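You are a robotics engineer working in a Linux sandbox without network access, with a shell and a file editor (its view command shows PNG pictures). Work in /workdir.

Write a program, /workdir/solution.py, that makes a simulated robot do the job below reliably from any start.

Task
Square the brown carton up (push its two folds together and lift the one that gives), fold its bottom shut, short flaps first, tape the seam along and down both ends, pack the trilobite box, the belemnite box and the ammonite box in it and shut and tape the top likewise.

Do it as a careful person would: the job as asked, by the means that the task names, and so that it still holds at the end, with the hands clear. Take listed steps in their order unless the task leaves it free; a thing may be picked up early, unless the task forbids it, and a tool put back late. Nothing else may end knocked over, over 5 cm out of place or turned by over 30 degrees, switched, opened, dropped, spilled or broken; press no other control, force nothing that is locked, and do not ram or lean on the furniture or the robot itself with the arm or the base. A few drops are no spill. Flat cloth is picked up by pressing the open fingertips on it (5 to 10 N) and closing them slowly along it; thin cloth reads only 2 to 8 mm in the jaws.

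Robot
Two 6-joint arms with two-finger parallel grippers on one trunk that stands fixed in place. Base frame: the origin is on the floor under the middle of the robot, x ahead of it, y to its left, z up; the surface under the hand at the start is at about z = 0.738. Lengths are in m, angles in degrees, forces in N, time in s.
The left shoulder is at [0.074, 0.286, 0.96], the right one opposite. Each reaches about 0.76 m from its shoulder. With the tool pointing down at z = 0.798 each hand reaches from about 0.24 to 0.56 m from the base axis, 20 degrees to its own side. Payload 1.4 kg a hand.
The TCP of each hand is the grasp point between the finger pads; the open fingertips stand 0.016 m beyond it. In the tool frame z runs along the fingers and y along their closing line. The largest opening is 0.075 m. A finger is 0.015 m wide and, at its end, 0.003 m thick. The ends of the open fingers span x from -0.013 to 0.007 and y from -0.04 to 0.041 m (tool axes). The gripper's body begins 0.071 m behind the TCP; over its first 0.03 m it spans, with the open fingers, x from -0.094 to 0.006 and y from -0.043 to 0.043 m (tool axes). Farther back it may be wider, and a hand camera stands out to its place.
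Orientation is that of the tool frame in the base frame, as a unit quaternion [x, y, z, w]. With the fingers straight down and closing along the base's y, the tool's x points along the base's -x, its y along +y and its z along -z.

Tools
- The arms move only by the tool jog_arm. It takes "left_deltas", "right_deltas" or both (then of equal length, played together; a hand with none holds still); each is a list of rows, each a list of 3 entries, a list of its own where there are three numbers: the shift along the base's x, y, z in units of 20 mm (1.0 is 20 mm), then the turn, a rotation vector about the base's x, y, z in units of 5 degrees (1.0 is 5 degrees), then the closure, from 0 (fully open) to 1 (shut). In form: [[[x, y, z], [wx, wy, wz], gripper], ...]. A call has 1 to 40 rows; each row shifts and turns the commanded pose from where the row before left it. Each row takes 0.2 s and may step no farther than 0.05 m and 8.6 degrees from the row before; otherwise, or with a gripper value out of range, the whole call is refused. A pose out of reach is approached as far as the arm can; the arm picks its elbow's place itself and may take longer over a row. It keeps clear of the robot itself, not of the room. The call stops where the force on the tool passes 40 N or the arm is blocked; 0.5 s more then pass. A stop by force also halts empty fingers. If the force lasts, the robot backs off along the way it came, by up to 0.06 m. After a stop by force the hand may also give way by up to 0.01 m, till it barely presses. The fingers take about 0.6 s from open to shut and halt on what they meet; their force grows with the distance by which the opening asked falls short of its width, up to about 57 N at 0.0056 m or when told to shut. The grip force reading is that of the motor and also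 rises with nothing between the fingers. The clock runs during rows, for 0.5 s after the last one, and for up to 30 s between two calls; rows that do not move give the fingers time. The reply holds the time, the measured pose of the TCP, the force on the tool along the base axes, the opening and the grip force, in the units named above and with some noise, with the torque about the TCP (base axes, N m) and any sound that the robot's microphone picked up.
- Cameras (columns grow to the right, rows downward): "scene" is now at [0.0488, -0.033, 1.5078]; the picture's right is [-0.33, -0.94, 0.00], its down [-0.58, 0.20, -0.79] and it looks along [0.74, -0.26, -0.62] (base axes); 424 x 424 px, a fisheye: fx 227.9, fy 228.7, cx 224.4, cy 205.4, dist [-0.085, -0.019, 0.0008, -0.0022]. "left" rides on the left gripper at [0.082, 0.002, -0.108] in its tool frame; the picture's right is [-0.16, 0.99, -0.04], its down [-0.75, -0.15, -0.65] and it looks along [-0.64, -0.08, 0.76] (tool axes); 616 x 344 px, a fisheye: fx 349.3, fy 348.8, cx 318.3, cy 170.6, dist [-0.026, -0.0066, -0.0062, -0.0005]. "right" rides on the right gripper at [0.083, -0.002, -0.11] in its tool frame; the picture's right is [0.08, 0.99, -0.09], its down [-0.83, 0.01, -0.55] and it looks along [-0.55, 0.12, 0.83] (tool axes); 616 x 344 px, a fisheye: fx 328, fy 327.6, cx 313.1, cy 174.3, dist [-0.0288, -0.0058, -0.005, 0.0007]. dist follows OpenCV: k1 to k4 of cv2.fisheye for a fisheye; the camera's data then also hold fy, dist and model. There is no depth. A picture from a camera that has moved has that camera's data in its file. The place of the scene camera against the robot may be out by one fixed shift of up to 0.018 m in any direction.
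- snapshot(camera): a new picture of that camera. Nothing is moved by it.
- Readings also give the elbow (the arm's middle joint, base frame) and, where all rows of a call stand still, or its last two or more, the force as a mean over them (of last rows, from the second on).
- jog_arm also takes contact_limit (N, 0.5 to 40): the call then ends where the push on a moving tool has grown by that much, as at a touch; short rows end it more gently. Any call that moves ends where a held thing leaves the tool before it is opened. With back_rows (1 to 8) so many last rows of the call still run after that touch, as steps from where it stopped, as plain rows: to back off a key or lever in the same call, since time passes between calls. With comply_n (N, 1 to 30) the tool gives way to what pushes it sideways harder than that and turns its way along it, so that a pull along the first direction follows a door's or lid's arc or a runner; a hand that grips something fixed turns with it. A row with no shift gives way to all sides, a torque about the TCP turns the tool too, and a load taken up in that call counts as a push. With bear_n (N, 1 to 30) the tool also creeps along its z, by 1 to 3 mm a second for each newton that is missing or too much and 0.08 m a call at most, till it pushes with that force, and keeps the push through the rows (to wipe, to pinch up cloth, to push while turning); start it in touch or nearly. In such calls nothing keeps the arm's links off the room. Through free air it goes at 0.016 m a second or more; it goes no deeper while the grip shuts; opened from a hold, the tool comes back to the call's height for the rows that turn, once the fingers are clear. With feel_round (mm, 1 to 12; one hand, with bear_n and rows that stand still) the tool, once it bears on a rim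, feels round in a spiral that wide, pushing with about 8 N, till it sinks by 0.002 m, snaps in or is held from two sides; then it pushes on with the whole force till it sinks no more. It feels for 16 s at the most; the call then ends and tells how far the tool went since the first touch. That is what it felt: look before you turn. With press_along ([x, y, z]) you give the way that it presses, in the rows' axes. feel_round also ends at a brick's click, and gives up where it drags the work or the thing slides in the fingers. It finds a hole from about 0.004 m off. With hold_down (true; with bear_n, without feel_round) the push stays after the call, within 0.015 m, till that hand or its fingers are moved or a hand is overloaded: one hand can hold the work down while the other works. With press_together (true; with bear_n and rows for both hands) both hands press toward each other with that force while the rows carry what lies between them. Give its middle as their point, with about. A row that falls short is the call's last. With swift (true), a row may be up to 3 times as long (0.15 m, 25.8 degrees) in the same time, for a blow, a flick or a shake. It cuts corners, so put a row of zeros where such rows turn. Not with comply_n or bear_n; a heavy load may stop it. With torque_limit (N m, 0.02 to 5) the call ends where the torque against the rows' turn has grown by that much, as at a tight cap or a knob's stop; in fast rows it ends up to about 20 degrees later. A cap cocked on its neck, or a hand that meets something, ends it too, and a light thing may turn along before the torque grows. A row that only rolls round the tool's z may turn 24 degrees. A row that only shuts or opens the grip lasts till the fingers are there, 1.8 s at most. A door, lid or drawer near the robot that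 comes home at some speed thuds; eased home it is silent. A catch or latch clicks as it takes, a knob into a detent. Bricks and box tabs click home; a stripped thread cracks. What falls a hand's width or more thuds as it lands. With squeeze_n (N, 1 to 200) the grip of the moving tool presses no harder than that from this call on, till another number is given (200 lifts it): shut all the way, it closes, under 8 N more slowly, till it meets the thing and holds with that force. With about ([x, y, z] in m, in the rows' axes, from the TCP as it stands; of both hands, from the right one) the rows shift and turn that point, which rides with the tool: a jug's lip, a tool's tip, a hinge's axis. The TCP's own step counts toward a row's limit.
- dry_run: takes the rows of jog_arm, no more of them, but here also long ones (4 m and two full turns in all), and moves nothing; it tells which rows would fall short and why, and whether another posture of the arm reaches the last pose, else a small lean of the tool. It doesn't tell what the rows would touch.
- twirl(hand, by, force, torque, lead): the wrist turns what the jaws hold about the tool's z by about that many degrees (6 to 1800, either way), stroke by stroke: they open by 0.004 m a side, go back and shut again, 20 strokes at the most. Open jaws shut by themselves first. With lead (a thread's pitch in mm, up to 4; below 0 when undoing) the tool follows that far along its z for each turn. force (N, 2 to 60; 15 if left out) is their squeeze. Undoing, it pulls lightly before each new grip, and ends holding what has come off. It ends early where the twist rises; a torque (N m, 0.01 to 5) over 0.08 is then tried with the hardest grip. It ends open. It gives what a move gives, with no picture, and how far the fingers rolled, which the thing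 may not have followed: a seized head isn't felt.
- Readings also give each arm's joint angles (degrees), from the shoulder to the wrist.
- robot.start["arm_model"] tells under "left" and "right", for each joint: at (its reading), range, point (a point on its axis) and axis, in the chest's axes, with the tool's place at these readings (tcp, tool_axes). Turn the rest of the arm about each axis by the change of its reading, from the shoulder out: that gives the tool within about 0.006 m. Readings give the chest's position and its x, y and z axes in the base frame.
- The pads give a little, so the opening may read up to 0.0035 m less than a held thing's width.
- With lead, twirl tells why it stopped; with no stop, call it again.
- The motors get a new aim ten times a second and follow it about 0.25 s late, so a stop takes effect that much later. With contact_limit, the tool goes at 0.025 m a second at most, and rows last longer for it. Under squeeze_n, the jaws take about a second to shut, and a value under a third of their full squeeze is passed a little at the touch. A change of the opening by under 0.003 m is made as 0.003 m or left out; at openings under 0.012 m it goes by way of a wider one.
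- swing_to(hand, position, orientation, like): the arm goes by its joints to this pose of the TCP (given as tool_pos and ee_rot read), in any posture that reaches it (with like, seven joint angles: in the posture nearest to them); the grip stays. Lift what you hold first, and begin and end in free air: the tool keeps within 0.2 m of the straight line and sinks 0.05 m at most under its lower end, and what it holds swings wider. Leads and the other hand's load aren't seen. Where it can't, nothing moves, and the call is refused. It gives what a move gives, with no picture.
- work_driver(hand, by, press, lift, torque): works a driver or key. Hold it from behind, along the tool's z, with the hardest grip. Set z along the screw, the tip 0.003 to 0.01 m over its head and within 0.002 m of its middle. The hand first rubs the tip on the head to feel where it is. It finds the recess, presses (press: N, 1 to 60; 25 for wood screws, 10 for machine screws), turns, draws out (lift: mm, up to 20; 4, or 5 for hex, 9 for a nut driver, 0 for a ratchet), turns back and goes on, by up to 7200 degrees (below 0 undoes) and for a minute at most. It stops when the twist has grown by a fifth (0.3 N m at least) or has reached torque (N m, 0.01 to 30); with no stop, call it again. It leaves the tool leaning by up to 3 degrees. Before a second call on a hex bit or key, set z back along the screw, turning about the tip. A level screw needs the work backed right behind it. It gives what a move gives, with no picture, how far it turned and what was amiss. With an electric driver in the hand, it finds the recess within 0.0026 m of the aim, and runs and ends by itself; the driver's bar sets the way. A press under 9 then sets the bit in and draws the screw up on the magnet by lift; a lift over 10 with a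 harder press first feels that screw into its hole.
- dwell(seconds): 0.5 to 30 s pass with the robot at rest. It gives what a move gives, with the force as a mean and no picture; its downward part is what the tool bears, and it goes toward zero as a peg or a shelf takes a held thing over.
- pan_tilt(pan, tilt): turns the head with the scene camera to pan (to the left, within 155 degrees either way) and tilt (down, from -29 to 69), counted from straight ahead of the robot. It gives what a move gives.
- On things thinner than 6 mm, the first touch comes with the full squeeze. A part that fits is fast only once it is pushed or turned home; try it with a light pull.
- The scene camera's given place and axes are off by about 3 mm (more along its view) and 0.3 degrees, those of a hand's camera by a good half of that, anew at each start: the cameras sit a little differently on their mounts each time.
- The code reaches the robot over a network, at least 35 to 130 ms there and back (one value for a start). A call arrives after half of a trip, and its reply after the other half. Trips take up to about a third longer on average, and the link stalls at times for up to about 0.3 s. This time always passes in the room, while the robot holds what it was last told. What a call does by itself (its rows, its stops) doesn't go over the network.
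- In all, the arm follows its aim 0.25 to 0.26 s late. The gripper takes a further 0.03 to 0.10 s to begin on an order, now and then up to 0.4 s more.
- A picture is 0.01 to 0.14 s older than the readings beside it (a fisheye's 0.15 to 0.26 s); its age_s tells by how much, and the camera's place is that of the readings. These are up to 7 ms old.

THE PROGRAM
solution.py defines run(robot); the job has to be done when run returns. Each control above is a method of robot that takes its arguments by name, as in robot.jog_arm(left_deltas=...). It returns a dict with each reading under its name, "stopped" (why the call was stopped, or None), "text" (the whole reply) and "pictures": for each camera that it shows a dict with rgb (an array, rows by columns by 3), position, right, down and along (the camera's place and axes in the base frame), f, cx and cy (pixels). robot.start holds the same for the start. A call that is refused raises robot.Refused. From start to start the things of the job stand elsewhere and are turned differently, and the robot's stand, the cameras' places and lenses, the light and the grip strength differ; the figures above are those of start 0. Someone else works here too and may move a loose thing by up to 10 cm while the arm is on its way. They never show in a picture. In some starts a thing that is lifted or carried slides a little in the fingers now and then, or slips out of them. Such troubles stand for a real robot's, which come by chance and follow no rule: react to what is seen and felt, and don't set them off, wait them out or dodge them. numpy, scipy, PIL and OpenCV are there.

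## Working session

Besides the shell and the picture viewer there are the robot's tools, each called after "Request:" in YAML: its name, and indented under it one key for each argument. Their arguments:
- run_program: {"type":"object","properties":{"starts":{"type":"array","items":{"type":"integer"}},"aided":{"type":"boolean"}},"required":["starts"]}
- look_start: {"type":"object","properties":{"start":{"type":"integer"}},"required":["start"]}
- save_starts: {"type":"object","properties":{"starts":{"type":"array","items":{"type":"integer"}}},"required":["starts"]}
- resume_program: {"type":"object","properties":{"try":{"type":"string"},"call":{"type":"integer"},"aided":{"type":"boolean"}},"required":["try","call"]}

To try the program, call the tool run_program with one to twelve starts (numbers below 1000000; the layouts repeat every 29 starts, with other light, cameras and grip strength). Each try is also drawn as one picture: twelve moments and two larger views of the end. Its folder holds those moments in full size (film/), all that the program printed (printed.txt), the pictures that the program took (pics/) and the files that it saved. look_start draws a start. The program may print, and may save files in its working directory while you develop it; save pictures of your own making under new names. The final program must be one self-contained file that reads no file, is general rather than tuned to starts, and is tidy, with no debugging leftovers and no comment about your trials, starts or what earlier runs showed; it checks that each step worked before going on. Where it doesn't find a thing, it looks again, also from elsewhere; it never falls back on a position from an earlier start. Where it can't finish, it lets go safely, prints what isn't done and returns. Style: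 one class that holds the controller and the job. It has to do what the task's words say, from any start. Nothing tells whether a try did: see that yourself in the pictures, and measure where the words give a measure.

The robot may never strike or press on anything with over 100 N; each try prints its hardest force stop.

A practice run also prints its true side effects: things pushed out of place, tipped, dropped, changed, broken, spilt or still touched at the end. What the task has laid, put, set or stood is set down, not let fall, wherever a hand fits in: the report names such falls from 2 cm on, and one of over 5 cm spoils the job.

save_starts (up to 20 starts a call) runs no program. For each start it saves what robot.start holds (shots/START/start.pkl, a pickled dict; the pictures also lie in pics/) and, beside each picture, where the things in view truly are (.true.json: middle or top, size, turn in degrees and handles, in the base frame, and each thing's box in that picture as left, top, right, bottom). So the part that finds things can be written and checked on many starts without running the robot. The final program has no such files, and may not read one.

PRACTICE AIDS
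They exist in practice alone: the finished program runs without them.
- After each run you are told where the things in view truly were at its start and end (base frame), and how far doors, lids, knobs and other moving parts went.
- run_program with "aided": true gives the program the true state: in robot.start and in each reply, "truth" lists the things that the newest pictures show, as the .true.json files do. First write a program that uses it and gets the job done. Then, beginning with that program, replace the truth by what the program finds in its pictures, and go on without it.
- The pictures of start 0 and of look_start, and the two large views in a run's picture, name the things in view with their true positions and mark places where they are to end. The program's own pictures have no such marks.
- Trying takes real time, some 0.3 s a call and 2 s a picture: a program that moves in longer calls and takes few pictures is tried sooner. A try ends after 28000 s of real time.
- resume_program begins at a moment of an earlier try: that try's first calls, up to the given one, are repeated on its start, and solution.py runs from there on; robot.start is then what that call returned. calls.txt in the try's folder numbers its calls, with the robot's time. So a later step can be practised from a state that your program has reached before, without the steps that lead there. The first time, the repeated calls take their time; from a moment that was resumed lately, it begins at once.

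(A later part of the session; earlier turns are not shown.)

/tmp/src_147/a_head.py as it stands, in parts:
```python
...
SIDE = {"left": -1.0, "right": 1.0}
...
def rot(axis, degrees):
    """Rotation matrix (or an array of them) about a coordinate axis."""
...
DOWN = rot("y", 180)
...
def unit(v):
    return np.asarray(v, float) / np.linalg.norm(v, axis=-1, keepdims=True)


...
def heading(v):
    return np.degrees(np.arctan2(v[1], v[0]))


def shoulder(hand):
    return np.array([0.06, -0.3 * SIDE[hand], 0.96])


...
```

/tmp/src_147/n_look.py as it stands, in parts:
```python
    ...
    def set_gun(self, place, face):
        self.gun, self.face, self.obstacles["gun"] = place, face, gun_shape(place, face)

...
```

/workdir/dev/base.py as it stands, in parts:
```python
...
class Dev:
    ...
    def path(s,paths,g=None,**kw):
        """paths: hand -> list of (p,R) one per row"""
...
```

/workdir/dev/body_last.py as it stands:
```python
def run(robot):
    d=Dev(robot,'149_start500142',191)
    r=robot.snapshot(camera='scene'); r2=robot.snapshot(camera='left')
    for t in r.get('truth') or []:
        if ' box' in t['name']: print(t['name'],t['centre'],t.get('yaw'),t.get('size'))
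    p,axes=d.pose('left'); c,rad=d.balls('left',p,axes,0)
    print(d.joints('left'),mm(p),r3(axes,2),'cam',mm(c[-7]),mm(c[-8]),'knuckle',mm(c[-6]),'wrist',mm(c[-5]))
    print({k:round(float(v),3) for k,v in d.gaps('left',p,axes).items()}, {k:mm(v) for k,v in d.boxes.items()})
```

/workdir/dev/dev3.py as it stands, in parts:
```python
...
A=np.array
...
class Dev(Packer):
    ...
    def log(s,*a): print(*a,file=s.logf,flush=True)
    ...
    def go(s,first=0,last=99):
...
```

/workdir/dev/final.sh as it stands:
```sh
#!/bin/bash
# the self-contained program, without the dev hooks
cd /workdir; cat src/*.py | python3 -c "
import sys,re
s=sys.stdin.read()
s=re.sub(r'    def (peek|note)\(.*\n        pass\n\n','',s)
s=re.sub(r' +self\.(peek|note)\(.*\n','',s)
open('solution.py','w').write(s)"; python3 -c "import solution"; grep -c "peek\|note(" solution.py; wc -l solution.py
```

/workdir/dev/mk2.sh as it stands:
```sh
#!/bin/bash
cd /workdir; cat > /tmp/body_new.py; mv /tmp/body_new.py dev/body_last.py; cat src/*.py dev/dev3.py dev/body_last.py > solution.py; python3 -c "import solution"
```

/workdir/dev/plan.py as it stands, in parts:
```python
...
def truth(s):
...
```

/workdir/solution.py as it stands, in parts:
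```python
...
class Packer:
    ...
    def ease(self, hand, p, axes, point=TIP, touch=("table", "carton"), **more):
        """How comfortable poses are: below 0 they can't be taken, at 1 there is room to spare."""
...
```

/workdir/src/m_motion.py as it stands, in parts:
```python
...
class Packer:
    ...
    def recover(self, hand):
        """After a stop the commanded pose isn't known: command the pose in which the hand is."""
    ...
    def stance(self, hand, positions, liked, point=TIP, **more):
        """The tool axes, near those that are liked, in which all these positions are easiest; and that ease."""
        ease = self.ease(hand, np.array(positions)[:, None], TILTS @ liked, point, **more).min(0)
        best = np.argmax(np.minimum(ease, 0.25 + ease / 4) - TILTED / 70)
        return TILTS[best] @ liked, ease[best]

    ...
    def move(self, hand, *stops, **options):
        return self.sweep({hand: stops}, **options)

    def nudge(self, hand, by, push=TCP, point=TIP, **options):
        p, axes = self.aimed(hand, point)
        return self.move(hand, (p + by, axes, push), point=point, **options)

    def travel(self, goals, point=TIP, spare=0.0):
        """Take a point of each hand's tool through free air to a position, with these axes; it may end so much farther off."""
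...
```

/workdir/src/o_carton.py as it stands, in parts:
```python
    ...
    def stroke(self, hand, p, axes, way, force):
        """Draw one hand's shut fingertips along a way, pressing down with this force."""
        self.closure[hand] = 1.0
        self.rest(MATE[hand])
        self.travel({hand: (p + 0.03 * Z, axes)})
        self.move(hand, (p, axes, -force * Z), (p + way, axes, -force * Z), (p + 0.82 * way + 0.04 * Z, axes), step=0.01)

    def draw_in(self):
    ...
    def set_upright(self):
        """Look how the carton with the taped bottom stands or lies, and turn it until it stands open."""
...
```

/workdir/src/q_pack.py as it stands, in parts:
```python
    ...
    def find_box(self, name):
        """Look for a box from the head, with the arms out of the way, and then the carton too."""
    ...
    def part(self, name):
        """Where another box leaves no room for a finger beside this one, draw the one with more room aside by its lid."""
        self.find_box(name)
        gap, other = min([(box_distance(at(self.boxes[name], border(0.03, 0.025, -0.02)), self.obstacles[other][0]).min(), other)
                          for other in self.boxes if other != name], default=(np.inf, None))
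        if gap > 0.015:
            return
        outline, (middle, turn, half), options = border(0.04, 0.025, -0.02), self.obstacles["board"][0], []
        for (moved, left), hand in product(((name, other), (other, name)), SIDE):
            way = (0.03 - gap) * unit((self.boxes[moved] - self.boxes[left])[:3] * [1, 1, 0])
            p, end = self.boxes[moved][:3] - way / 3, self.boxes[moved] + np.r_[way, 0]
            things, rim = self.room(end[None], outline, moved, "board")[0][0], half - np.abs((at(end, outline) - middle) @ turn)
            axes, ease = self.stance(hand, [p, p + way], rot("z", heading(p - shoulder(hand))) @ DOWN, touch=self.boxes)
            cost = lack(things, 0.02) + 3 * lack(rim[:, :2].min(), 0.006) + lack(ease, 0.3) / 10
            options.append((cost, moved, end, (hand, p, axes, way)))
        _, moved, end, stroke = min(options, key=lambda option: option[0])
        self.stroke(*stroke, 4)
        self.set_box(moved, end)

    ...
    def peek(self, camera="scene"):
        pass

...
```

```bash
cd /workdir && dev/mk2.sh <<'E'
def run(robot):
    d=Dev(robot,'149_start500142',294)
    for h in SIDE: d.recover(h)
    d.set_gun(np.r_[0.481,-0.554,d.table,30],1)
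    d.go(9,11)
E
```

```text
(no output)
```

Request:
resume_program:
  try: "148_start500142"
  call: 261
  aided: true

```text
start 500142: the program ran to its end; ended at 880 s after 216 calls; force stops 1, the hardest at 40 N; side effects: none; picture: runs/151_start500142/film.png
truly, at the start (base frame, m): brown carton middle [0.375, -0.118, 0.742], turned -67.0 degrees; trilobite box middle [0.467, 0.108, 0.769], turned 96.0 degrees; brown carton inside top [0.339, -0.133, 0.814], turned -67.0 degrees; belemnite box middle [0.4, 0.119, 0.769], turned 92.0 degrees; ammonite box middle [0.32, 0.118, 0.769], turned 94.0 degrees; brown carton left bottom flap middle [0.292, -0.12, 0.749], turned to 0.0 degrees (shut 90.0, open 0.0); brown carton left wall middle [0.364, -0.09, 0.749], turned to 2.0 degrees (shut 90.0, open 0.0); brown carton front bottom flap middle [0.3, -0.149, 0.742], turned to 0.0 degrees (shut 90.0, open 0.0); loan board middle [0.398, 0.111, 0.747], turned -87.0 degrees; brown carton left top flap middle [0.435, -0.06, 0.749], turned to 0.0 degrees (shut 90.0, open 0.0); brown carton front top flap middle [0.451, -0.087, 0.742], turned to 0.0 degrees (shut 90.0, open 0.0); brown carton back bottom flap middle [0.354, -0.278, 0.751], turned to 0.0 degrees (shut 90.0, open 0.0); brown carton back wall middle [0.429, -0.247, 0.751], turned to 178.0 degrees (shut 90.0, open 0.0); brown carton back top flap middle [0.504, -0.216, 0.751], turned to 0.0 degrees (shut 90.0, open 0.0); red tape gun middle [0.401, -0.507, 0.77], turned 23.0 degrees
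truly, at the end (base frame, m): brown carton middle [0.384, -0.236, 0.788], turned 115.0 degrees; trilobite box middle [0.46, -0.265, 0.767], turned 25.0 degrees; brown carton inside top [0.449, -0.205, 0.748], turned 115.0 degrees; belemnite box middle [0.401, -0.154, 0.767], turned 24.0 degrees; ammonite box middle [0.432, -0.208, 0.764], turned 25.0 degrees; brown carton front top flap middle [0.384, -0.236, 0.869], turned to -1.4 degrees (shut 90.0, open 0.0); brown carton left top flap middle [0.492, -0.294, 0.865], turned to 1.2 degrees (shut 90.0, open 0.0); red tape gun middle [0.469, -0.556, 0.77], turned 30.0 degrees; brown carton left wall middle [0.492, -0.295, 0.788], turned to 87.9 degrees (shut 90.0, open 0.0); brown carton left bottom flap middle [0.476, -0.263, 0.746], turned to 89.9 degrees (shut 90.0, open 0.0); brown carton right top flap middle [0.404, -0.111, 0.865], turned to 0.2 degrees (shut 90.0, open 0.0); brown carton back top flap middle [0.512, -0.17, 0.869], turned to -0.7 degrees (shut 90.0, open 0.0); brown carton right wall middle [0.404, -0.111, 0.788], turned to 87.9 degrees (shut 90.0, open 0.0); brown carton back bottom flap middle [0.48, -0.185, 0.742], turned to 90.2 degrees (shut 90.0, open 0.0); brown carton back wall middle [0.512, -0.17, 0.788], turned to 92.1 degrees (shut 90.0, open 0.0); brown carton right bottom flap middle [0.421, -0.143, 0.746], turned to 89.9 degrees (shut 90.0, open 0.0)
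truly, parts that move: brown carton left bottom flap turns from 90 (shut) to 0 (open) degrees: 0 at the start, 0 to 90.1 on the way, 89.9 at the end; brown carton left wall turns from 90 (shut) to 0 (open) degrees: 2 at the start, 2 to 87.9 on the way, 87.9 at the end; brown carton front bottom flap turns from 90 (shut) to 0 (open) degrees: 0 at the start, 0 to 90.4 on the way, 90.2 at the end; brown carton left top flap turns from 90 (shut) to 0 (open) degrees: 0 at the start, 0 to 1.3 on the way, 1.2 at the end; brown carton front top flap turns from 90 (shut) to 0 (open) degrees: 0 at the start, -1.4 to 0.7 on the way, -1.4 at the end; brown carton back bottom flap turns from 90 (shut) to 0 (open) degrees: 0 at the start, 0 to 90.4 on the way, 90.2 at the end; brown carton back wall turns from 90 (shut) to 0 (open) degrees: 178 at the start, 92.1 to 178 on the way, 92.1 at the end; brown carton back top flap turns from 90 (shut) to 0 (open) degrees: 0 at the start, -12.7 to 1.4 on the way, -0.7 at the end
```

```bash
cd /workdir && grep -v "settle" runs/151_start500142/log.txt | sed 's/ q\[[^]]*\]//g' | cut -c1-200 | awk '/== 11/{exit}1' | grep -v "stow\|seen\|rest" | head -70
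```

```text
  SWING 295 left None
  SWING 296 right None
== 9 packing the trilobite box call 296
  # 298 scene 
! is_open True 
! plan_box (0.605 left [476,110,783,-84,0,-17,0] [460,0,775,10,0,-17,0]) 3.9s
300 t538 travel<take_box l [469,132,832] e[-4,-1,-1] w75  boa=[397,111,747,-87,0]
  # 302 left 
! plan_box (0.606 left [436,104,783,-110,0,-17,0] [450,0,775,0,0,-17,0]) 3.8s
304 t546 travel<take_box l [442,126,829] e[-2,0,-4] w75 
  # 306 left 
307 t548 take_box<pack l [428,103,793] e[-7,1,-2] w66 
310 t551 take_box<pack l [437,102,790] e[2,0,22] w66  NEAR {'l:belemnite': -48} tri=[436,105,768,68,0] bel=[383,122,768,75,0] amm=[320,118,768,94,0]
311 t552 jaws<pick_up l [438,102,790] e[3,0,22] w66  NEAR {'l:belemnite': -48}
312 t553 pick_up<take_box l [442,101,854] e[7,-1,5] w66  tri=[436,105,769,68,0] bel=[383,122,769,75,0] amm=[320,118,769,94,0]
  # 314 scene 
316 t563 travel<stroke l [247,492,992] e[-4,2,2] w0 
317 t567 travel<stroke l [433,107,813] e[-3,-3,0] w0 
318 t570 stroke<part l [457,103,821] e[0,-1,-2] w0  tri=[437,105,769,68,0]
! plan_box (0.608 left [470,100,783,249,0,-29,0] [470,0,775,10,0,-29,0]) 3.9s
320 t578 travel<take_box l [480,139,830] e[-3,3,-3] w75 
  # 322 left 
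! plan_box (0.606 left [434,104,783,249,0,-17,0] [430,0,775,10,0,-17,0]) 3.8s
324 t586 travel<take_box l [438,125,831] e[-5,-1,-2] w75 
  # 326 left 
327 t588 take_box<pack l [430,104,792] e[-6,2,-3] w66 
330 t591 take_box<pack l [436,102,789] e[0,0,21] w66  NEAR {'l:belemnite': -37} tri=[437,105,768,68,0] bel=[383,122,768,75,0] amm=[320,118,768,94,0]
331 t592 jaws<pick_up l [436,102,789] e[0,0,21] w66  NEAR {'l:belemnite': -37}
332 t593 pick_up<take_box l [440,100,850] e[4,-2,2] w66  tri=[437,105,769,68,0] bel=[383,122,769,75,0] amm=[320,118,769,94,0]
  # 334 scene 
336 t603 travel<stroke l [248,491,991] e[-3,1,1] w0 
337 t606 travel<stroke l [434,103,813] e[-2,-7,0] w0 
338 t609 stroke<part l [456,103,819] e[-1,0,-4] w0  tri=[441,104,769,68,0]
! plan_box (0.608 left [470,99,783,248,0,-29,0] [470,0,775,10,0,-29,0]) 3.7s
340 t618 travel<take_box l [482,139,828] e[-3,4,-5] w75 
  # 342 left 
343 t620 take_box<pack l [433,103,794] e[-6,-2,-1] w66  tri=[441,104,768,68,0]
346 t623 take_box<pack l [441,103,791] e[1,-2,23] w66  NEAR {'l:belemnite': -31} tri=[441,104,768,68,0] bel=[383,122,768,75,0] amm=[320,118,768,94,0]
347 t624 jaws<pick_up l [441,103,791] e[2,-2,23] w66  NEAR {'l:belemnite': -31}
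348 t625 pick_up<take_box l [443,103,851] e[4,-2,3] w66  tri=[441,104,769,68,0] bel=[383,122,769,75,0] amm=[320,118,769,94,0]
  # 350 scene 
352 t635 travel<stroke l [248,492,991] e[-3,1,1] w0 
353 t638 travel<stroke l [439,105,814] e[-4,-4,1] w0 
  STOP  row 4 (left hand): the force on the tool passed its limit at 40 N (the readings are from after the stop); the commanded 
  SWING 355 left None
  SWING 356 right None
356 t641 stroke<part l [436,105,787] e[-24,1,-36] w0  tri=[441,104,768,68,0]
! plan_box (0.605 left [471,100,783,68,0,-5,0] [430,0,775,10,0,-5,0]) 3.6s
358 t650 travel<take_box l [461,81,828] e[-1,2,-5] w75  tri=[445,113,769,68,0]
  # 360 left 
361 t652 take_box<pack l [442,105,791] e[0,3,-4] w66 
363 t654 take_box<pack l [444,100,775] e[2,-2,7] w66  NEAR {'l:belemnite': -24} bel=[383,122,768,75,0]
366 t658 jaws<pick_up l [441,101,766] e[-1,-1,-2] w50  NEAR {'l:trilobite': -44} tri=[445,113,769,69,0]
367 t659 take_box<pack l [441,100,814] e[-1,-2,-4] w50  tri=[445,112,817,69,0]
368 t662 travel<put_down l [412,-4,802] e[-2,-1,2] w50  tri=[424,0,805,10,0]
369 t664 put_down<pack l [413,-5,763] e[-1,-2,3] w50  tri=[425,-1,765,10,1]
370 t665 let_go<put_down l [412,-4,759] e[-3,-1,-1] w50  tri=[424,0,762,10,0]
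371 t666 jaws<let_go l [411,-3,758] e[-3,0,-2] w66  tri=[424,0,760,9,0]
372 t667 put_down<pack l [417,-6,850] e[3,-3,0] w66 
! plan_box (0.65 right [430,0,775,10,0,-5,0] None) 2.2s
374 t678 travel<take_box r [403,-5,823] e[-5,-1,-2] w75 
  # 376 right  lea=[727,-266,873,-73,0]
377 t680 take_box<pack r [411,-1,784] e[-3,-1,-3] w66 
380 t683 take_box<pack r [412,1,761] e[-2,1,1] w66 
382 t686 jaws<pick_up r [412,-4,756] e[-1,-3,-4] w50  NEAR {'r:trilobite': -44}
383 t687 take_box<pack r [415,-2,805] e[2,-2,-5] w50  tri=[426,1,809,9,0]
  # 385 scene 
393 t701 jaws<let_go r [448,-268,780] e[-4,2,5] w57  ftf=0 tri=[460,-265,767,25,0]
  # 395 scene 
396 t708 travel<look_inside r [467,-234,942] e[-2,0,-1] w75 
```

```bash
cd /workdir && dev/mk2.sh <<'E'
def run(robot):
    d=Dev(robot,'149_start500142',294)
    for h in SIDE: d.recover(h)
    d.set_gun(np.r_[0.481,-0.554,d.table,30],1)
    d.set_upright(); d.find_box('trilobite'); h='left'; d.closure[h]=1.0
    for force,sg,lean in ((2,1,0),(4,-1,0),(8,1,0),(4,-1,-25),(4,1,25)):
        t=d.truth['trilobite box']; p=A(t['centre'])+[0.003,0,0.018]-sg*0.008*X; way=sg*X
        axes=d.stance(h,[p],rot("z", heading(p - shoulder(h))) @rot('y',lean)@ DOWN,touch=d.boxes)[0]
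        d.log('== force',force,sg,lean)
        d.travel({h:(p+0.03*Z,axes)})
        d.move(h,(p,axes,-force*Z),step=.006)
        for by in (0.007,0.014,0.021):
            d.move(h,(p+by*way,axes,force*(way-Z)),step=.004)
        d.nudge(h,0.04*Z); d.peek('left')
E
```

```text
(no output)
```

Request:
resume_program:
  try: "148_start500142"
  call: 261
  aided: true

```text
start 500142: the program ran to its end; ended at 572 s after 42 calls; force stops 0; side effects: none; picture: runs/152_start500142/film.png
truly, at the start (base frame, m): brown carton middle [0.375, -0.118, 0.742], turned -67.0 degrees; trilobite box middle [0.467, 0.108, 0.769], turned 96.0 degrees; brown carton inside top [0.339, -0.133, 0.814], turned -67.0 degrees; belemnite box middle [0.4, 0.119, 0.769], turned 92.0 degrees; ammonite box middle [0.32, 0.118, 0.769], turned 94.0 degrees; brown carton left bottom flap middle [0.292, -0.12, 0.749], turned to 0.0 degrees (shut 90.0, open 0.0); brown carton left wall middle [0.364, -0.09, 0.749], turned to 2.0 degrees (shut 90.0, open 0.0); brown carton front bottom flap middle [0.3, -0.149, 0.742], turned to 0.0 degrees (shut 90.0, open 0.0); loan board middle [0.398, 0.111, 0.747], turned -87.0 degrees; brown carton left top flap middle [0.435, -0.06, 0.749], turned to 0.0 degrees (shut 90.0, open 0.0); brown carton front top flap middle [0.451, -0.087, 0.742], turned to 0.0 degrees (shut 90.0, open 0.0); brown carton back bottom flap middle [0.354, -0.278, 0.751], turned to 0.0 degrees (shut 90.0, open 0.0); brown carton back wall middle [0.429, -0.247, 0.751], turned to 178.0 degrees (shut 90.0, open 0.0); brown carton back top flap middle [0.504, -0.216, 0.751], turned to 0.0 degrees (shut 90.0, open 0.0); red tape gun middle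 [0.401, -0.507, 0.77], turned 23.0 degrees
truly, at the end (base frame, m): brown carton middle [0.385, -0.236, 0.788], turned 115.0 degrees; trilobite box middle [0.477, 0.103, 0.769], turned 69.0 degrees; brown carton inside top [0.449, -0.205, 0.748], turned 115.0 degrees; belemnite box middle [0.383, 0.122, 0.769], turned 75.0 degrees; ammonite box middle [0.32, 0.118, 0.769], turned 93.0 degrees; loan board middle [0.397, 0.111, 0.747], turned -87.0 degrees; brown carton right top flap middle [0.404, -0.111, 0.865], turned to 0.2 degrees (shut 90.0, open 0.0); brown carton right wall middle [0.405, -0.111, 0.788], turned to 87.9 degrees (shut 90.0, open 0.0); brown carton back top flap middle [0.512, -0.17, 0.869], turned to -0.7 degrees (shut 90.0, open 0.0); brown carton back wall middle [0.512, -0.17, 0.788], turned to 92.1 degrees (shut 90.0, open 0.0); brown carton back bottom flap middle [0.48, -0.185, 0.743], turned to 90.3 degrees (shut 90.0, open 0.0); brown carton front top flap middle [0.385, -0.236, 0.869], turned to 0.7 degrees (shut 90.0, open 0.0); red tape gun middle [0.469, -0.556, 0.77], turned 30.0 degrees; brown carton left top flap middle [0.492, -0.294, 0.865], turned to 1.2 degrees (shut 90.0, open 0.0); brown carton front bottom flap middle [0.417, -0.221, 0.743], turned to 90.3 degrees (shut 90.0, open 0.0); brown carton left wall middle [0.492, -0.295, 0.788], turned to 87.9 degrees (shut 90.0, open 0.0)
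truly, parts that move: brown carton left bottom flap turns from 90 (shut) to 0 (open) degrees: 0 at the start, 0 to 89.9 on the way, 89.9 at the end; brown carton left wall turns from 90 (shut) to 0 (open) degrees: 2 at the start, 2 to 87.9 on the way, 87.9 at the end; brown carton front bottom flap turns from 90 (shut) to 0 (open) degrees: 0 at the start, 0 to 90.3 on the way, 90.3 at the end; brown carton left top flap turns from 90 (shut) to 0 (open) degrees: 0 at the start, 0 to 1.2 on the way, 1.2 at the end; brown carton front top flap turns from 90 (shut) to 0 (open) degrees: 0 at the start, 0 to 0.7 on the way, 0.7 at the end; brown carton back bottom flap turns from 90 (shut) to 0 (open) degrees: 0 at the start, 0 to 90.3 on the way, 90.3 at the end; brown carton back wall turns from 90 (shut) to 0 (open) degrees: 178 at the start, 92.1 to 178 on the way, 92.1 at the end; brown carton back top flap turns from 90 (shut) to 0 (open) degrees: 0 at the start, -0.7 to 0 on the way, -0.7 at the end
```

```bash
cd /workdir && sed 's/ q\[[^]]*\]//g; s/NEAR {[^}]*}//' runs/152_start500142/log.txt | cut -c1-160 | awk '/== force/{f=1}f'
```

```text
== force 2 1 0
301 t532 travel l [250,492,992] e[-1,2,2] w0 
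302 t536 travel l [427,100,816] e[-4,-5,-1] w0  C=[448,-203,788,-155,90] boa=[397,111,747,-87,0]
303 t538  l [426,100,787] e[-5,-5,0] F[0,1,-2] w0  tri=[436,105,768,68,0]
304 t539  l [446,105,788] e[8,0,1] F[1,0,-2] w0  tri=[444,106,768,66,0]
305 t540  l [454,106,787] e[9,1,0] F[1,0,-2] w0  tri=[445,107,768,66,0]
306 t541  l [461,106,787] e[9,1,0] F[1,0,-2] w0  tri=[446,107,768,66,0]
307 t542  l [454,104,823] e[2,-1,-4] w0  tri=[446,107,769,66,0]
  # 308 left 
== force 4 -1 0
309 t543 travel l [458,107,819] e[1,0,2] w0 
310 t544  l [455,109,786] e[-2,2,-1] F[0,0,-4] w0  tri=[446,107,768,66,0]
311 t545  l [443,107,787] e[-7,0,0] F[-4,0,-5] w0  tri=[441,107,768,67,0]
312 t546  l [437,107,787] e[-6,0,0] F[-4,0,-5] w0 
313 t547  l [429,106,788] e[-7,-1,1] F[-4,0,-5] w0  tri=[437,107,768,67,0] bel=[383,122,769,75,0]
314 t548  l [440,107,825] e[4,0,-2] w0  tri=[437,107,769,67,0]
  # 315 left 
== force 8 1 0
316 t549 travel l [432,107,815] e[0,0,-2] w0 
317 t551  l [428,108,786] e[-4,1,-1] F[0,0,-9] w0  tri=[437,107,768,67,0] bel=[383,122,768,75,0] amm=[320,118,768,94,0]
318 t552  l [471,108,787] e[32,1,0] F[5,0,-7] w0  tri=[478,104,768,67,0] bel=[383,122,769,75,0] amm=[320,118,769,94,0]
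319 t553  l [481,107,788] e[35,0,1] F[4,0,-7] w0  tri=[480,103,768,67,0]
320 t554  l [488,106,787] e[35,-1,0] F[4,-1,-7] w0  tri=[480,103,768,68,0]
321 t555  l [454,107,823] e[1,0,-4] w0  tri=[480,103,769,68,0]
  # 322 left 
== force 4 -1 -25
323 t558 travel l [487,106,811] e[-4,3,-6] w0 
324 t559  l [481,108,789] e[-10,5,2] F[2,-1,-8] w0  tri=[480,103,768,68,0] bel=[383,122,768,75,0] boa=[398,111,747,-87,0]
325 t560  l [477,106,790] e[-7,3,3] F[-3,-1,-7] w0  amm=[320,118,769,93,0]
326 t561  l [478,106,790] e[1,3,3] F[-4,-1,-6] w0  boa=[397,111,747,-87,0]
327 t562  l [472,105,791] e[2,2,4] F[-4,-1,-6] w0  tri=[476,103,768,69,0] bel=[383,122,769,75,0]
328 t563  l [478,104,831] e[8,1,4] w0  tri=[475,103,769,69,0]
  # 329 left 
== force 4 1 25
330 t566 travel l [471,104,817] e[1,1,0] w0 
331 t568  l [472,105,788] e[2,2,1] F[0,0,-5] w0  tri=[475,103,768,69,0]
332 t568  l [500,102,789] e[23,-1,2] F[2,0,-5] w0  tri=[477,103,769,69,2]
333 t570  l [501,103,788] e[17,0,1] F[3,0,-5] w0  tri=[476,103,769,69,1]
334 t570  l [505,102,788] e[14,-1,1] F[2,0,-4] w0  tri=[478,102,770,69,4]
335 t572  l [491,104,824] e[0,1,-3] w0  tri=[477,103,769,69,0]
  # 336 left 
```

```bash
cd /workdir && python3 - <<'E'
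import sys; sys.path.insert(0,'dev'); from ed import *
sub('o','''        """Draw one hand's shut fingertips along a way, pressing down with this force."""''','''        """Draw one hand's shut fingertips along a way, pressing down with this force and onward against the friction."""''')
sub('o','''        self.move(hand, (p, axes, -force * Z), (p + way, axes, -force * Z), (p + 0.82 * way + 0.04 * Z, axes), step=0.01)
''','''        self.move(hand, (p, axes), (p, axes, -force * Z), *[(p + way, axes, force * (0.6 * unit(way) - Z))] * 3, step=0.006)
        self.nudge(hand, 0.04 * Z - way / 6, step=0.01)
''')
sub('q','self.stroke(*stroke, 4)','self.stroke(*stroke, 6)')
sub('q','(0.03 - gap)','(0.027 - gap)')
E
dev/mk2.sh <<'E'
def run(robot):
    d=Dev(robot,'149_start500142',294)
    for h in SIDE: d.recover(h)
    d.set_gun(np.r_[0.481,-0.554,d.table,30],1)
    d.go(9,11)
E
```

```text
(no output)
```

Request:
resume_program:
  try: "148_start500142"
  call: 261
  aided: true

```text
start 500142: the program ran to its end; ended at 773 s after 150 calls; force stops 0; side effects: none; picture: runs/153_start500142/film.png
truly, at the start (base frame, m): brown carton middle [0.375, -0.118, 0.742], turned -67.0 degrees; trilobite box middle [0.467, 0.108, 0.769], turned 96.0 degrees; brown carton inside top [0.339, -0.133, 0.814], turned -67.0 degrees; belemnite box middle [0.4, 0.119, 0.769], turned 92.0 degrees; ammonite box middle [0.32, 0.118, 0.769], turned 94.0 degrees; brown carton left bottom flap middle [0.292, -0.12, 0.749], turned to 0.0 degrees (shut 90.0, open 0.0); brown carton left wall middle [0.364, -0.09, 0.749], turned to 2.0 degrees (shut 90.0, open 0.0); brown carton front bottom flap middle [0.3, -0.149, 0.742], turned to 0.0 degrees (shut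 90.0, open 0.0); loan board middle [0.398, 0.111, 0.747], turned -87.0 degrees; brown carton left top flap middle [0.435, -0.06, 0.749], turned to 0.0 degrees (shut 90.0, open 0.0); brown carton front top flap middle [0.451, -0.087, 0.742], turned to 0.0 degrees (shut 90.0, open 0.0); brown carton back bottom flap middle [0.354, -0.278, 0.751], turned to 0.0 degrees (shut 90.0, open 0.0); brown carton back wall middle [0.429, -0.247, 0.751], turned to 178.0 degrees (shut 90.0, open 0.0); brown carton back top flap middle [0.504, -0.216, 0.751], turned to 0.0 degrees (shut 90.0, open 0.0); red tape gun middle [0.401, -0.507, 0.77], turned 23.0 degrees
truly, at the end (base frame, m): brown carton middle [0.384, -0.236, 0.788], turned 115.0 degrees; trilobite box middle [0.459, -0.267, 0.767], turned -153.0 degrees; brown carton inside top [0.449, -0.205, 0.748], turned 115.0 degrees; belemnite box middle [0.402, -0.151, 0.767], turned 25.0 degrees; ammonite box middle [0.429, -0.21, 0.764], turned 26.0 degrees; brown carton front top flap middle [0.384, -0.236, 0.869], turned to -1.5 degrees (shut 90.0, open 0.0); brown carton left top flap middle [0.492, -0.294, 0.865], turned to 1.2 degrees (shut 90.0, open 0.0); red tape gun middle [0.469, -0.556, 0.77], turned 30.0 degrees; brown carton left wall middle [0.492, -0.295, 0.788], turned to 87.9 degrees (shut 90.0, open 0.0); brown carton front bottom flap middle [0.417, -0.221, 0.742], turned to 90.2 degrees (shut 90.0, open 0.0); brown carton left bottom flap middle [0.476, -0.263, 0.746], turned to 89.9 degrees (shut 90.0, open 0.0); brown carton right top flap middle [0.404, -0.111, 0.865], turned to 0.2 degrees (shut 90.0, open 0.0); brown carton back top flap middle [0.512, -0.17, 0.869], turned to -0.7 degrees (shut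 90.0, open 0.0); brown carton right wall middle [0.404, -0.111, 0.788], turned to 87.9 degrees (shut 90.0, open 0.0); brown carton back bottom flap middle [0.48, -0.185, 0.742], turned to 90.2 degrees (shut 90.0, open 0.0); brown carton back wall middle [0.512, -0.17, 0.788], turned to 92.1 degrees (shut 90.0, open 0.0)
truly, parts that move: brown carton left bottom flap turns from 90 (shut) to 0 (open) degrees: 0 at the start, 0 to 89.9 on the way, 89.9 at the end; brown carton left wall turns from 90 (shut) to 0 (open) degrees: 2 at the start, 2 to 87.9 on the way, 87.9 at the end; brown carton front bottom flap turns from 90 (shut) to 0 (open) degrees: 0 at the start, 0 to 90.3 on the way, 90.2 at the end; brown carton left top flap turns from 90 (shut) to 0 (open) degrees: 0 at the start, 0 to 1.2 on the way, 1.2 at the end; brown carton front top flap turns from 90 (shut) to 0 (open) degrees: 0 at the start, -1.5 to 0.7 on the way, -1.5 at the end; brown carton back bottom flap turns from 90 (shut) to 0 (open) degrees: 0 at the start, 0 to 90.3 on the way, 90.2 at the end; brown carton back wall turns from 90 (shut) to 0 (open) degrees: 178 at the start, 92.1 to 178 on the way, 92.1 at the end; brown carton back top flap turns from 90 (shut) to 0 (open) degrees: 0 at the start, -0.7 to 0 on the way, -0.7 at the end
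```

```bash
cd /workdir && sed 's/ q\[[^]]*\]//g; s/NEAR {[^}]*}//' runs/153_start500142/log.txt | cut -c1-170 | grep "==\|stroke\|pick_up\|STOP\|TROUBLE\|plan_box"
```

```text
== 9 packing the trilobite box call 296
! plan_box (0.605 left [476,110,783,-84,0,-17,0] [470,0,775,10,0,-17,0]) 3.9s
! plan_box (0.606 left [436,104,783,-110,0,-17,0] [440,0,775,10,0,-17,0]) 3.9s
310 t551 jaws<pick_up l [438,101,789] e[2,-1,21] w66  
311 t552 pick_up<take_box l [440,101,850] e[5,-1,2] w66  tri=[436,105,769,68,0] bel=[383,122,769,75,0] amm=[320,118,769,94,0]
315 t563 travel<stroke l [247,492,991] e[-3,1,1] w1 
316 t566 travel<stroke l [435,106,812] e[-2,-4,-1] w1 
317 t569 stroke<part l [456,102,786] e[-4,-1,3] F[4,-1,-8] w1  tri=[447,103,768,68,0]
318 t571 stroke<part l [453,103,818] e[-2,-1,-5] w1  tri=[448,103,769,68,0] boa=[398,111,747,-87,0]
! plan_box (0.607 left [467,100,783,249,0,-29,0] [470,0,775,10,0,-29,0]) 3.4s
326 t584 settle<pick_up l [445,100,767] e[0,-2,-1] w66  
327 t585 settle<pick_up l [446,102,767] e[0,1,-1] w66  
328 t587 jaws<pick_up l [445,103,767] e[0,1,-1] w50   tri=[445,104,769,68,0]
! plan_box (0.65 right [470,0,775,10,0,-5,0] None) 2.1s
343 t617 settle<pick_up r [458,-1,760] e[0,0,0] w66 
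344 t618 jaws<pick_up r [458,-2,758] e[0,-1,-2] w50   tri=[469,1,760,-171,0]
== 10 packing the belemnite box call 362
! plan_box (0.601 left [391,125,783,75,0,-5,0] [370,0,775,0,0,-5,0]) 3.1s
372 t662 settle<pick_up l [386,121,770] e[1,-1,2] w67  
373 t663 settle<pick_up l [386,121,766] e[1,-1,-2] w67  
374 t664 jaws<pick_up l [383,122,763] e[-2,1,-5] w50  
! plan_box (0.65 right [370,0,775,0,0,-5,0] None) 1.9s
388 t690 settle<pick_up r [357,-2,758] e[0,-3,-2] w67 
389 t690 settle<pick_up r [357,1,759] e[0,0,-1] w67 
390 t692 jaws<pick_up r [357,1,759] e[0,0,-1] w50   bel=[366,1,760,0,0]
== 11 packing the ammonite box call 406
! plan_box (0.65 right [327,121,783,93,0,-5,0] None) 1.8s
416 t734 settle<pick_up r [319,106,764] e[-1,-3,-4] w67 
417 t735 settle<pick_up r [320,111,770] e[1,1,2] w67 
418 t736 jaws<pick_up r [320,110,770] e[1,1,2] w50   amm=[319,118,769,93,0]
== DONE
```

```bash
cd /workdir
python3 dev/wrap.py; dev/final.sh; cp solution.py /tmp/final_154.py; awk 'length>130' solution.py; wc -l solution.py; python3 -m pyflakes solution.py 2>&1 | head -3; diff /tmp/final_148.py solution.py | grep -c '^[<>]'; grep -n "peek\|note(\|truth" solution.py
```

```text
0
2372 solution.py
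2372 solution.py
python3.13: No module named pyflakes
39
```

Request:
run_program:
  starts: [500143,500144,500145,500146,500147,500148,500149,500150,500151,500152,500153,500154]

```text
start 500143: the program ran to its end; ended at 1047 s after 550 calls; force stops 0; side effects: none; picture: runs/154_start500143/film.png
truly, at the start (base frame, m): brown carton middle [0.378, -0.141, 0.745], turned -99.0 degrees; trilobite box middle [0.44, 0.089, 0.77], turned -65.0 degrees; brown carton inside top [0.339, -0.135, 0.817], turned -99.0 degrees; belemnite box middle [0.504, 0.022, 0.77], turned 59.0 degrees; ammonite box middle [0.366, 0.152, 0.77], turned 28.0 degrees; brown carton left wall middle [0.382, -0.112, 0.752], turned to 2.0 degrees (shut 90.0, open 0.0); brown carton front bottom flap middle [0.297, -0.129, 0.745], turned to 0.0 degrees (shut 90.0, open 0.0); brown carton left bottom flap middle [0.306, -0.1, 0.752], turned to 0.0 degrees (shut 90.0, open 0.0); brown carton back wall middle [0.357, -0.28, 0.754], turned to 178.0 degrees (shut 90.0, open 0.0); loan board middle [0.43, 0.089, 0.749], turned 50.0 degrees; brown carton back bottom flap middle [0.277, -0.268, 0.754], turned to 0.0 degrees (shut 90.0, open 0.0); brown carton left top flap middle [0.459, -0.123, 0.752], turned to 0.0 degrees (shut 90.0, open 0.0); brown carton front top flap middle [0.458, -0.154, 0.745], turned to 0.0 degrees (shut 90.0, open 0.0); brown carton back top flap middle [0.437, -0.292, 0.754], turned to 0.0 degrees (shut 90.0, open 0.0); carton leaflet middle [0.753, -0.206, 0.876], turned -98.0 degrees; red tape gun middle [0.447, -0.53, 0.772], turned -19.0 degrees
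truly, at the end (base frame, m): brown carton middle [0.529, -0.198, 0.791], turned -83.0 degrees; ammonite box middle [0.477, -0.209, 0.766], turned -172.0 degrees; brown carton right top flap middle [0.465, -0.275, 0.833], turned to 90.0 degrees (shut 90.0, open 0.0); red tape gun middle [0.448, -0.526, 0.772], turned -18.0 degrees; brown carton right wall middle [0.47, -0.31, 0.791], turned to 88.0 degrees (shut 90.0, open 0.0); brown carton back top flap middle [0.422, -0.216, 0.836], turned to 90.3 degrees (shut 90.0, open 0.0); brown carton back wall middle [0.387, -0.221, 0.791], turned to 92.0 degrees (shut 90.0, open 0.0); brown carton right bottom flap middle [0.465, -0.275, 0.749], turned to 89.7 degrees (shut 90.0, open 0.0); brown carton front top flap middle [0.493, -0.202, 0.836], turned to 90.3 degrees (shut 90.0, open 0.0); brown carton back bottom flap middle [0.422, -0.216, 0.745], turned to 90.0 degrees (shut 90.0, open 0.0); brown carton left top flap middle [0.451, -0.144, 0.833], turned to 90.0 degrees (shut 90.0, open 0.0); brown carton left wall middle [0.445, -0.108, 0.791], turned to 88.0 degrees (shut 90.0, open 0.0)
truly, parts that move: brown carton left wall turns from 90 (shut) to 0 (open) degrees: 2 at the start, 2 to 135 on the way, 88 at the end; brown carton front bottom flap turns from 90 (shut) to 0 (open) degrees: 0 at the start, 0 to 90.4 on the way, 90 at the end; brown carton left bottom flap turns from 90 (shut) to 0 (open) degrees: 0 at the start, 0 to 112.5 on the way, 89.7 at the end; brown carton back wall turns from 90 (shut) to 0 (open) degrees: 178 at the start, 45 to 178 on the way, 92 at the end; brown carton back bottom flap turns from 90 (shut) to 0 (open) degrees: 0 at the start, -6.9 to 90.4 on the way, 90 at the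 end; brown carton left top flap turns from 90 (shut) to 0 (open) degrees: 0 at the start, 0 to 110 on the way, 90 at the end; brown carton front top flap turns from 90 (shut) to 0 (open) degrees: 0 at the start, -3.9 to 90.4 on the way, 90.3 at the end; brown carton back top flap turns from 90 (shut) to 0 (open) degrees: 0 at the start, -8 to 90.4 on the way, 90.3 at the end

start 500144: the program ran to its end; ended at 1077 s after 589 calls; force stops 0; side effects: none; picture: runs/154_start500144/film.png
truly, at the start (base frame, m): brown carton middle [0.409, -0.191, 0.743], turned -77.0 degrees; trilobite box middle [0.61, 0.071, 0.767], turned -76.0 degrees; brown carton inside top [0.37, -0.2, 0.814], turned -77.0 degrees; belemnite box middle [0.465, 0.027, 0.767], turned -174.0 degrees; ammonite box middle [0.545, 0.059, 0.767], turned 107.0 degrees; brown carton left bottom flap middle [0.327, -0.179, 0.749], turned to 0.0 degrees (shut 90.0, open 0.0); brown carton front bottom flap middle [0.33, -0.21, 0.743], turned to 0.0 degrees (shut 90.0, open 0.0); brown carton back bottom flap middle [0.362, -0.346, 0.752], turned to 0.0 degrees (shut 90.0, open 0.0); brown carton left wall middle [0.402, -0.162, 0.749], turned to 2.0 degrees (shut 90.0, open 0.0); brown carton back wall middle [0.441, -0.327, 0.752], turned to 178.0 degrees (shut 90.0, open 0.0); brown carton left top flap middle [0.477, -0.144, 0.749], turned to 0.0 degrees (shut 90.0, open 0.0); brown carton front top flap middle [0.488, -0.172, 0.743], turned to 0.0 degrees (shut 90.0, open 0.0); brown carton back top flap middle [0.52, -0.309, 0.752], turned to 0.0 degrees (shut 90.0, open 0.0); loan board middle [0.545, 0.059, 0.747], turned -69.0 degrees; red tape gun middle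 [0.436, -0.598, 0.77], turned -10.0 degrees
truly, at the end (base frame, m): brown carton middle [0.531, -0.212, 0.788], turned -84.0 degrees; ammonite box middle [0.481, -0.22, 0.763], turned -174.0 degrees; brown carton right top flap middle [0.465, -0.288, 0.83], turned to 90.0 degrees (shut 90.0, open 0.0); brown carton back top flap middle [0.424, -0.228, 0.834], turned to 90.3 degrees (shut 90.0, open 0.0); brown carton right wall middle [0.47, -0.323, 0.788], turned to 87.8 degrees (shut 90.0, open 0.0); brown carton back wall middle [0.389, -0.232, 0.788], turned to 92.2 degrees (shut 90.0, open 0.0); red tape gun middle [0.437, -0.601, 0.77], turned -10.0 degrees; brown carton front top flap middle [0.496, -0.216, 0.834], turned to 90.3 degrees (shut 90.0, open 0.0); brown carton left top flap middle [0.454, -0.156, 0.83], turned to 90.0 degrees (shut 90.0, open 0.0); brown carton left wall middle [0.449, -0.121, 0.788], turned to 87.8 degrees (shut 90.0, open 0.0)
truly, parts that move: brown carton left bottom flap turns from 90 (shut) to 0 (open) degrees: 0 at the start, 0 to 110.2 on the way, 89.7 at the end; brown carton front bottom flap turns from 90 (shut) to 0 (open) degrees: 0 at the start, 0 to 90.4 on the way, 90 at the end; brown carton back bottom flap turns from 90 (shut) to 0 (open) degrees: 0 at the start, -5.9 to 90.4 on the way, 90 at the end; brown carton left wall turns from 90 (shut) to 0 (open) degrees: 2 at the start, 2 to 135 on the way, 87.8 at the end; brown carton back wall turns from 90 (shut) to 0 (open) degrees: 178 at the start, 45 to 178 on the way, 92.2 at the end; brown carton left top flap turns from 90 (shut) to 0 (open) degrees: 0 at the start, -0.4 to 109.8 on the way, 90 at the end; brown carton front top flap turns from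 90 (shut) to 0 (open) degrees: 0 at the start, -2.3 to 90.4 on the way, 90.3 at the end; brown carton back top flap turns from 90 (shut) to 0 (open) degrees: 0 at the start, -6.9 to 90.4 on the way, 90.3 at the end

start 500145: the program ran to its end; ended at 1171 s after 629 calls; force stops 0; side effects: none; picture: runs/154_start500145/film.png
truly, at the start (base frame, m): brown carton middle [0.416, -0.108, 0.735], turned -110.0 degrees; trilobite box middle [0.287, 0.093, 0.76], turned -77.0 degrees; brown carton inside top [0.379, -0.094, 0.806], turned -110.0 degrees; belemnite box middle [0.367, 0.122, 0.76], turned -37.0 degrees; ammonite box middle [0.451, 0.127, 0.76], turned -83.0 degrees; loan board middle [0.373, 0.118, 0.739], turned 104.0 degrees; brown carton left bottom flap middle [0.354, -0.053, 0.741], turned to 0.0 degrees (shut 90.0, open 0.0); brown carton front bottom flap middle [0.34, -0.08, 0.735], turned to 0.0 degrees (shut 90.0, open 0.0); brown carton back bottom flap middle [0.291, -0.211, 0.743], turned to 0.0 degrees (shut 90.0, open 0.0); brown carton left wall middle [0.426, -0.08, 0.741], turned to 2.0 degrees (shut 90.0, open 0.0); brown carton back wall middle [0.368, -0.239, 0.743], turned to 178.0 degrees (shut 90.0, open 0.0); brown carton left top flap middle [0.499, -0.106, 0.741], turned to 0.0 degrees (shut 90.0, open 0.0); brown carton front top flap middle [0.492, -0.136, 0.735], turned to 0.0 degrees (shut 90.0, open 0.0); brown carton back top flap middle [0.444, -0.267, 0.743], turned to 0.0 degrees (shut 90.0, open 0.0)
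truly, at the end (base frame, m): brown carton middle [0.527, -0.186, 0.78], turned -80.0 degrees; ammonite box middle [0.48, -0.199, 0.755], turned -169.0 degrees; brown carton right top flap middle [0.467, -0.267, 0.822], turned to 90.0 degrees (shut 90.0, open 0.0); brown carton back top flap middle [0.422, -0.211, 0.826], turned to 90.3 degrees (shut 90.0, open 0.0); brown carton right wall middle [0.475, -0.302, 0.78], turned to 87.3 degrees (shut 90.0, open 0.0); brown carton back wall middle [0.387, -0.217, 0.78], turned to 92.7 degrees (shut 90.0, open 0.0); red tape gun middle [0.514, -0.51, 0.762], turned 9.0 degrees; brown carton front top flap middle [0.492, -0.192, 0.826], turned to 90.3 degrees (shut 90.0, open 0.0); brown carton left top flap middle [0.447, -0.136, 0.822], turned to 90.0 degrees (shut 90.0, open 0.0); loan board middle [0.373, 0.118, 0.739], turned 104.0 degrees; brown carton left wall middle [0.439, -0.101, 0.78], turned to 87.3 degrees (shut 90.0, open 0.0)
truly, parts that move: brown carton left bottom flap turns from 90 (shut) to 0 (open) degrees: 0 at the start, 0 to 114.2 on the way, 89.7 at the end; brown carton front bottom flap turns from 90 (shut) to 0 (open) degrees: 0 at the start, 0 to 90.4 on the way, 90 at the end; brown carton back bottom flap turns from 90 (shut) to 0 (open) degrees: 0 at the start, -10.7 to 90.4 on the way, 90 at the end; brown carton left wall turns from 90 (shut) to 0 (open) degrees: 2 at the start, 2 to 135 on the way, 87.3 at the end; brown carton back wall turns from 90 (shut) to 0 (open) degrees: 178 at the start, 45 to 178 on the way, 92.7 at the end; brown carton left top flap turns from 90 (shut) to 0 (open) degrees: 0 at the start, 0 to 111.6 on the way, 90 at the end; brown carton front top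 flap turns from 90 (shut) to 0 (open) degrees: 0 at the start, -4.1 to 90.4 on the way, 90.3 at the end; brown carton back top flap turns from 90 (shut) to 0 (open) degrees: 0 at the start, -6.7 to 90.4 on the way, 90.3 at the end

start 500146: the program ran to its end; ended at 1143 s after 617 calls; force stops 0; side effects: none; picture: runs/154_start500146/film.png
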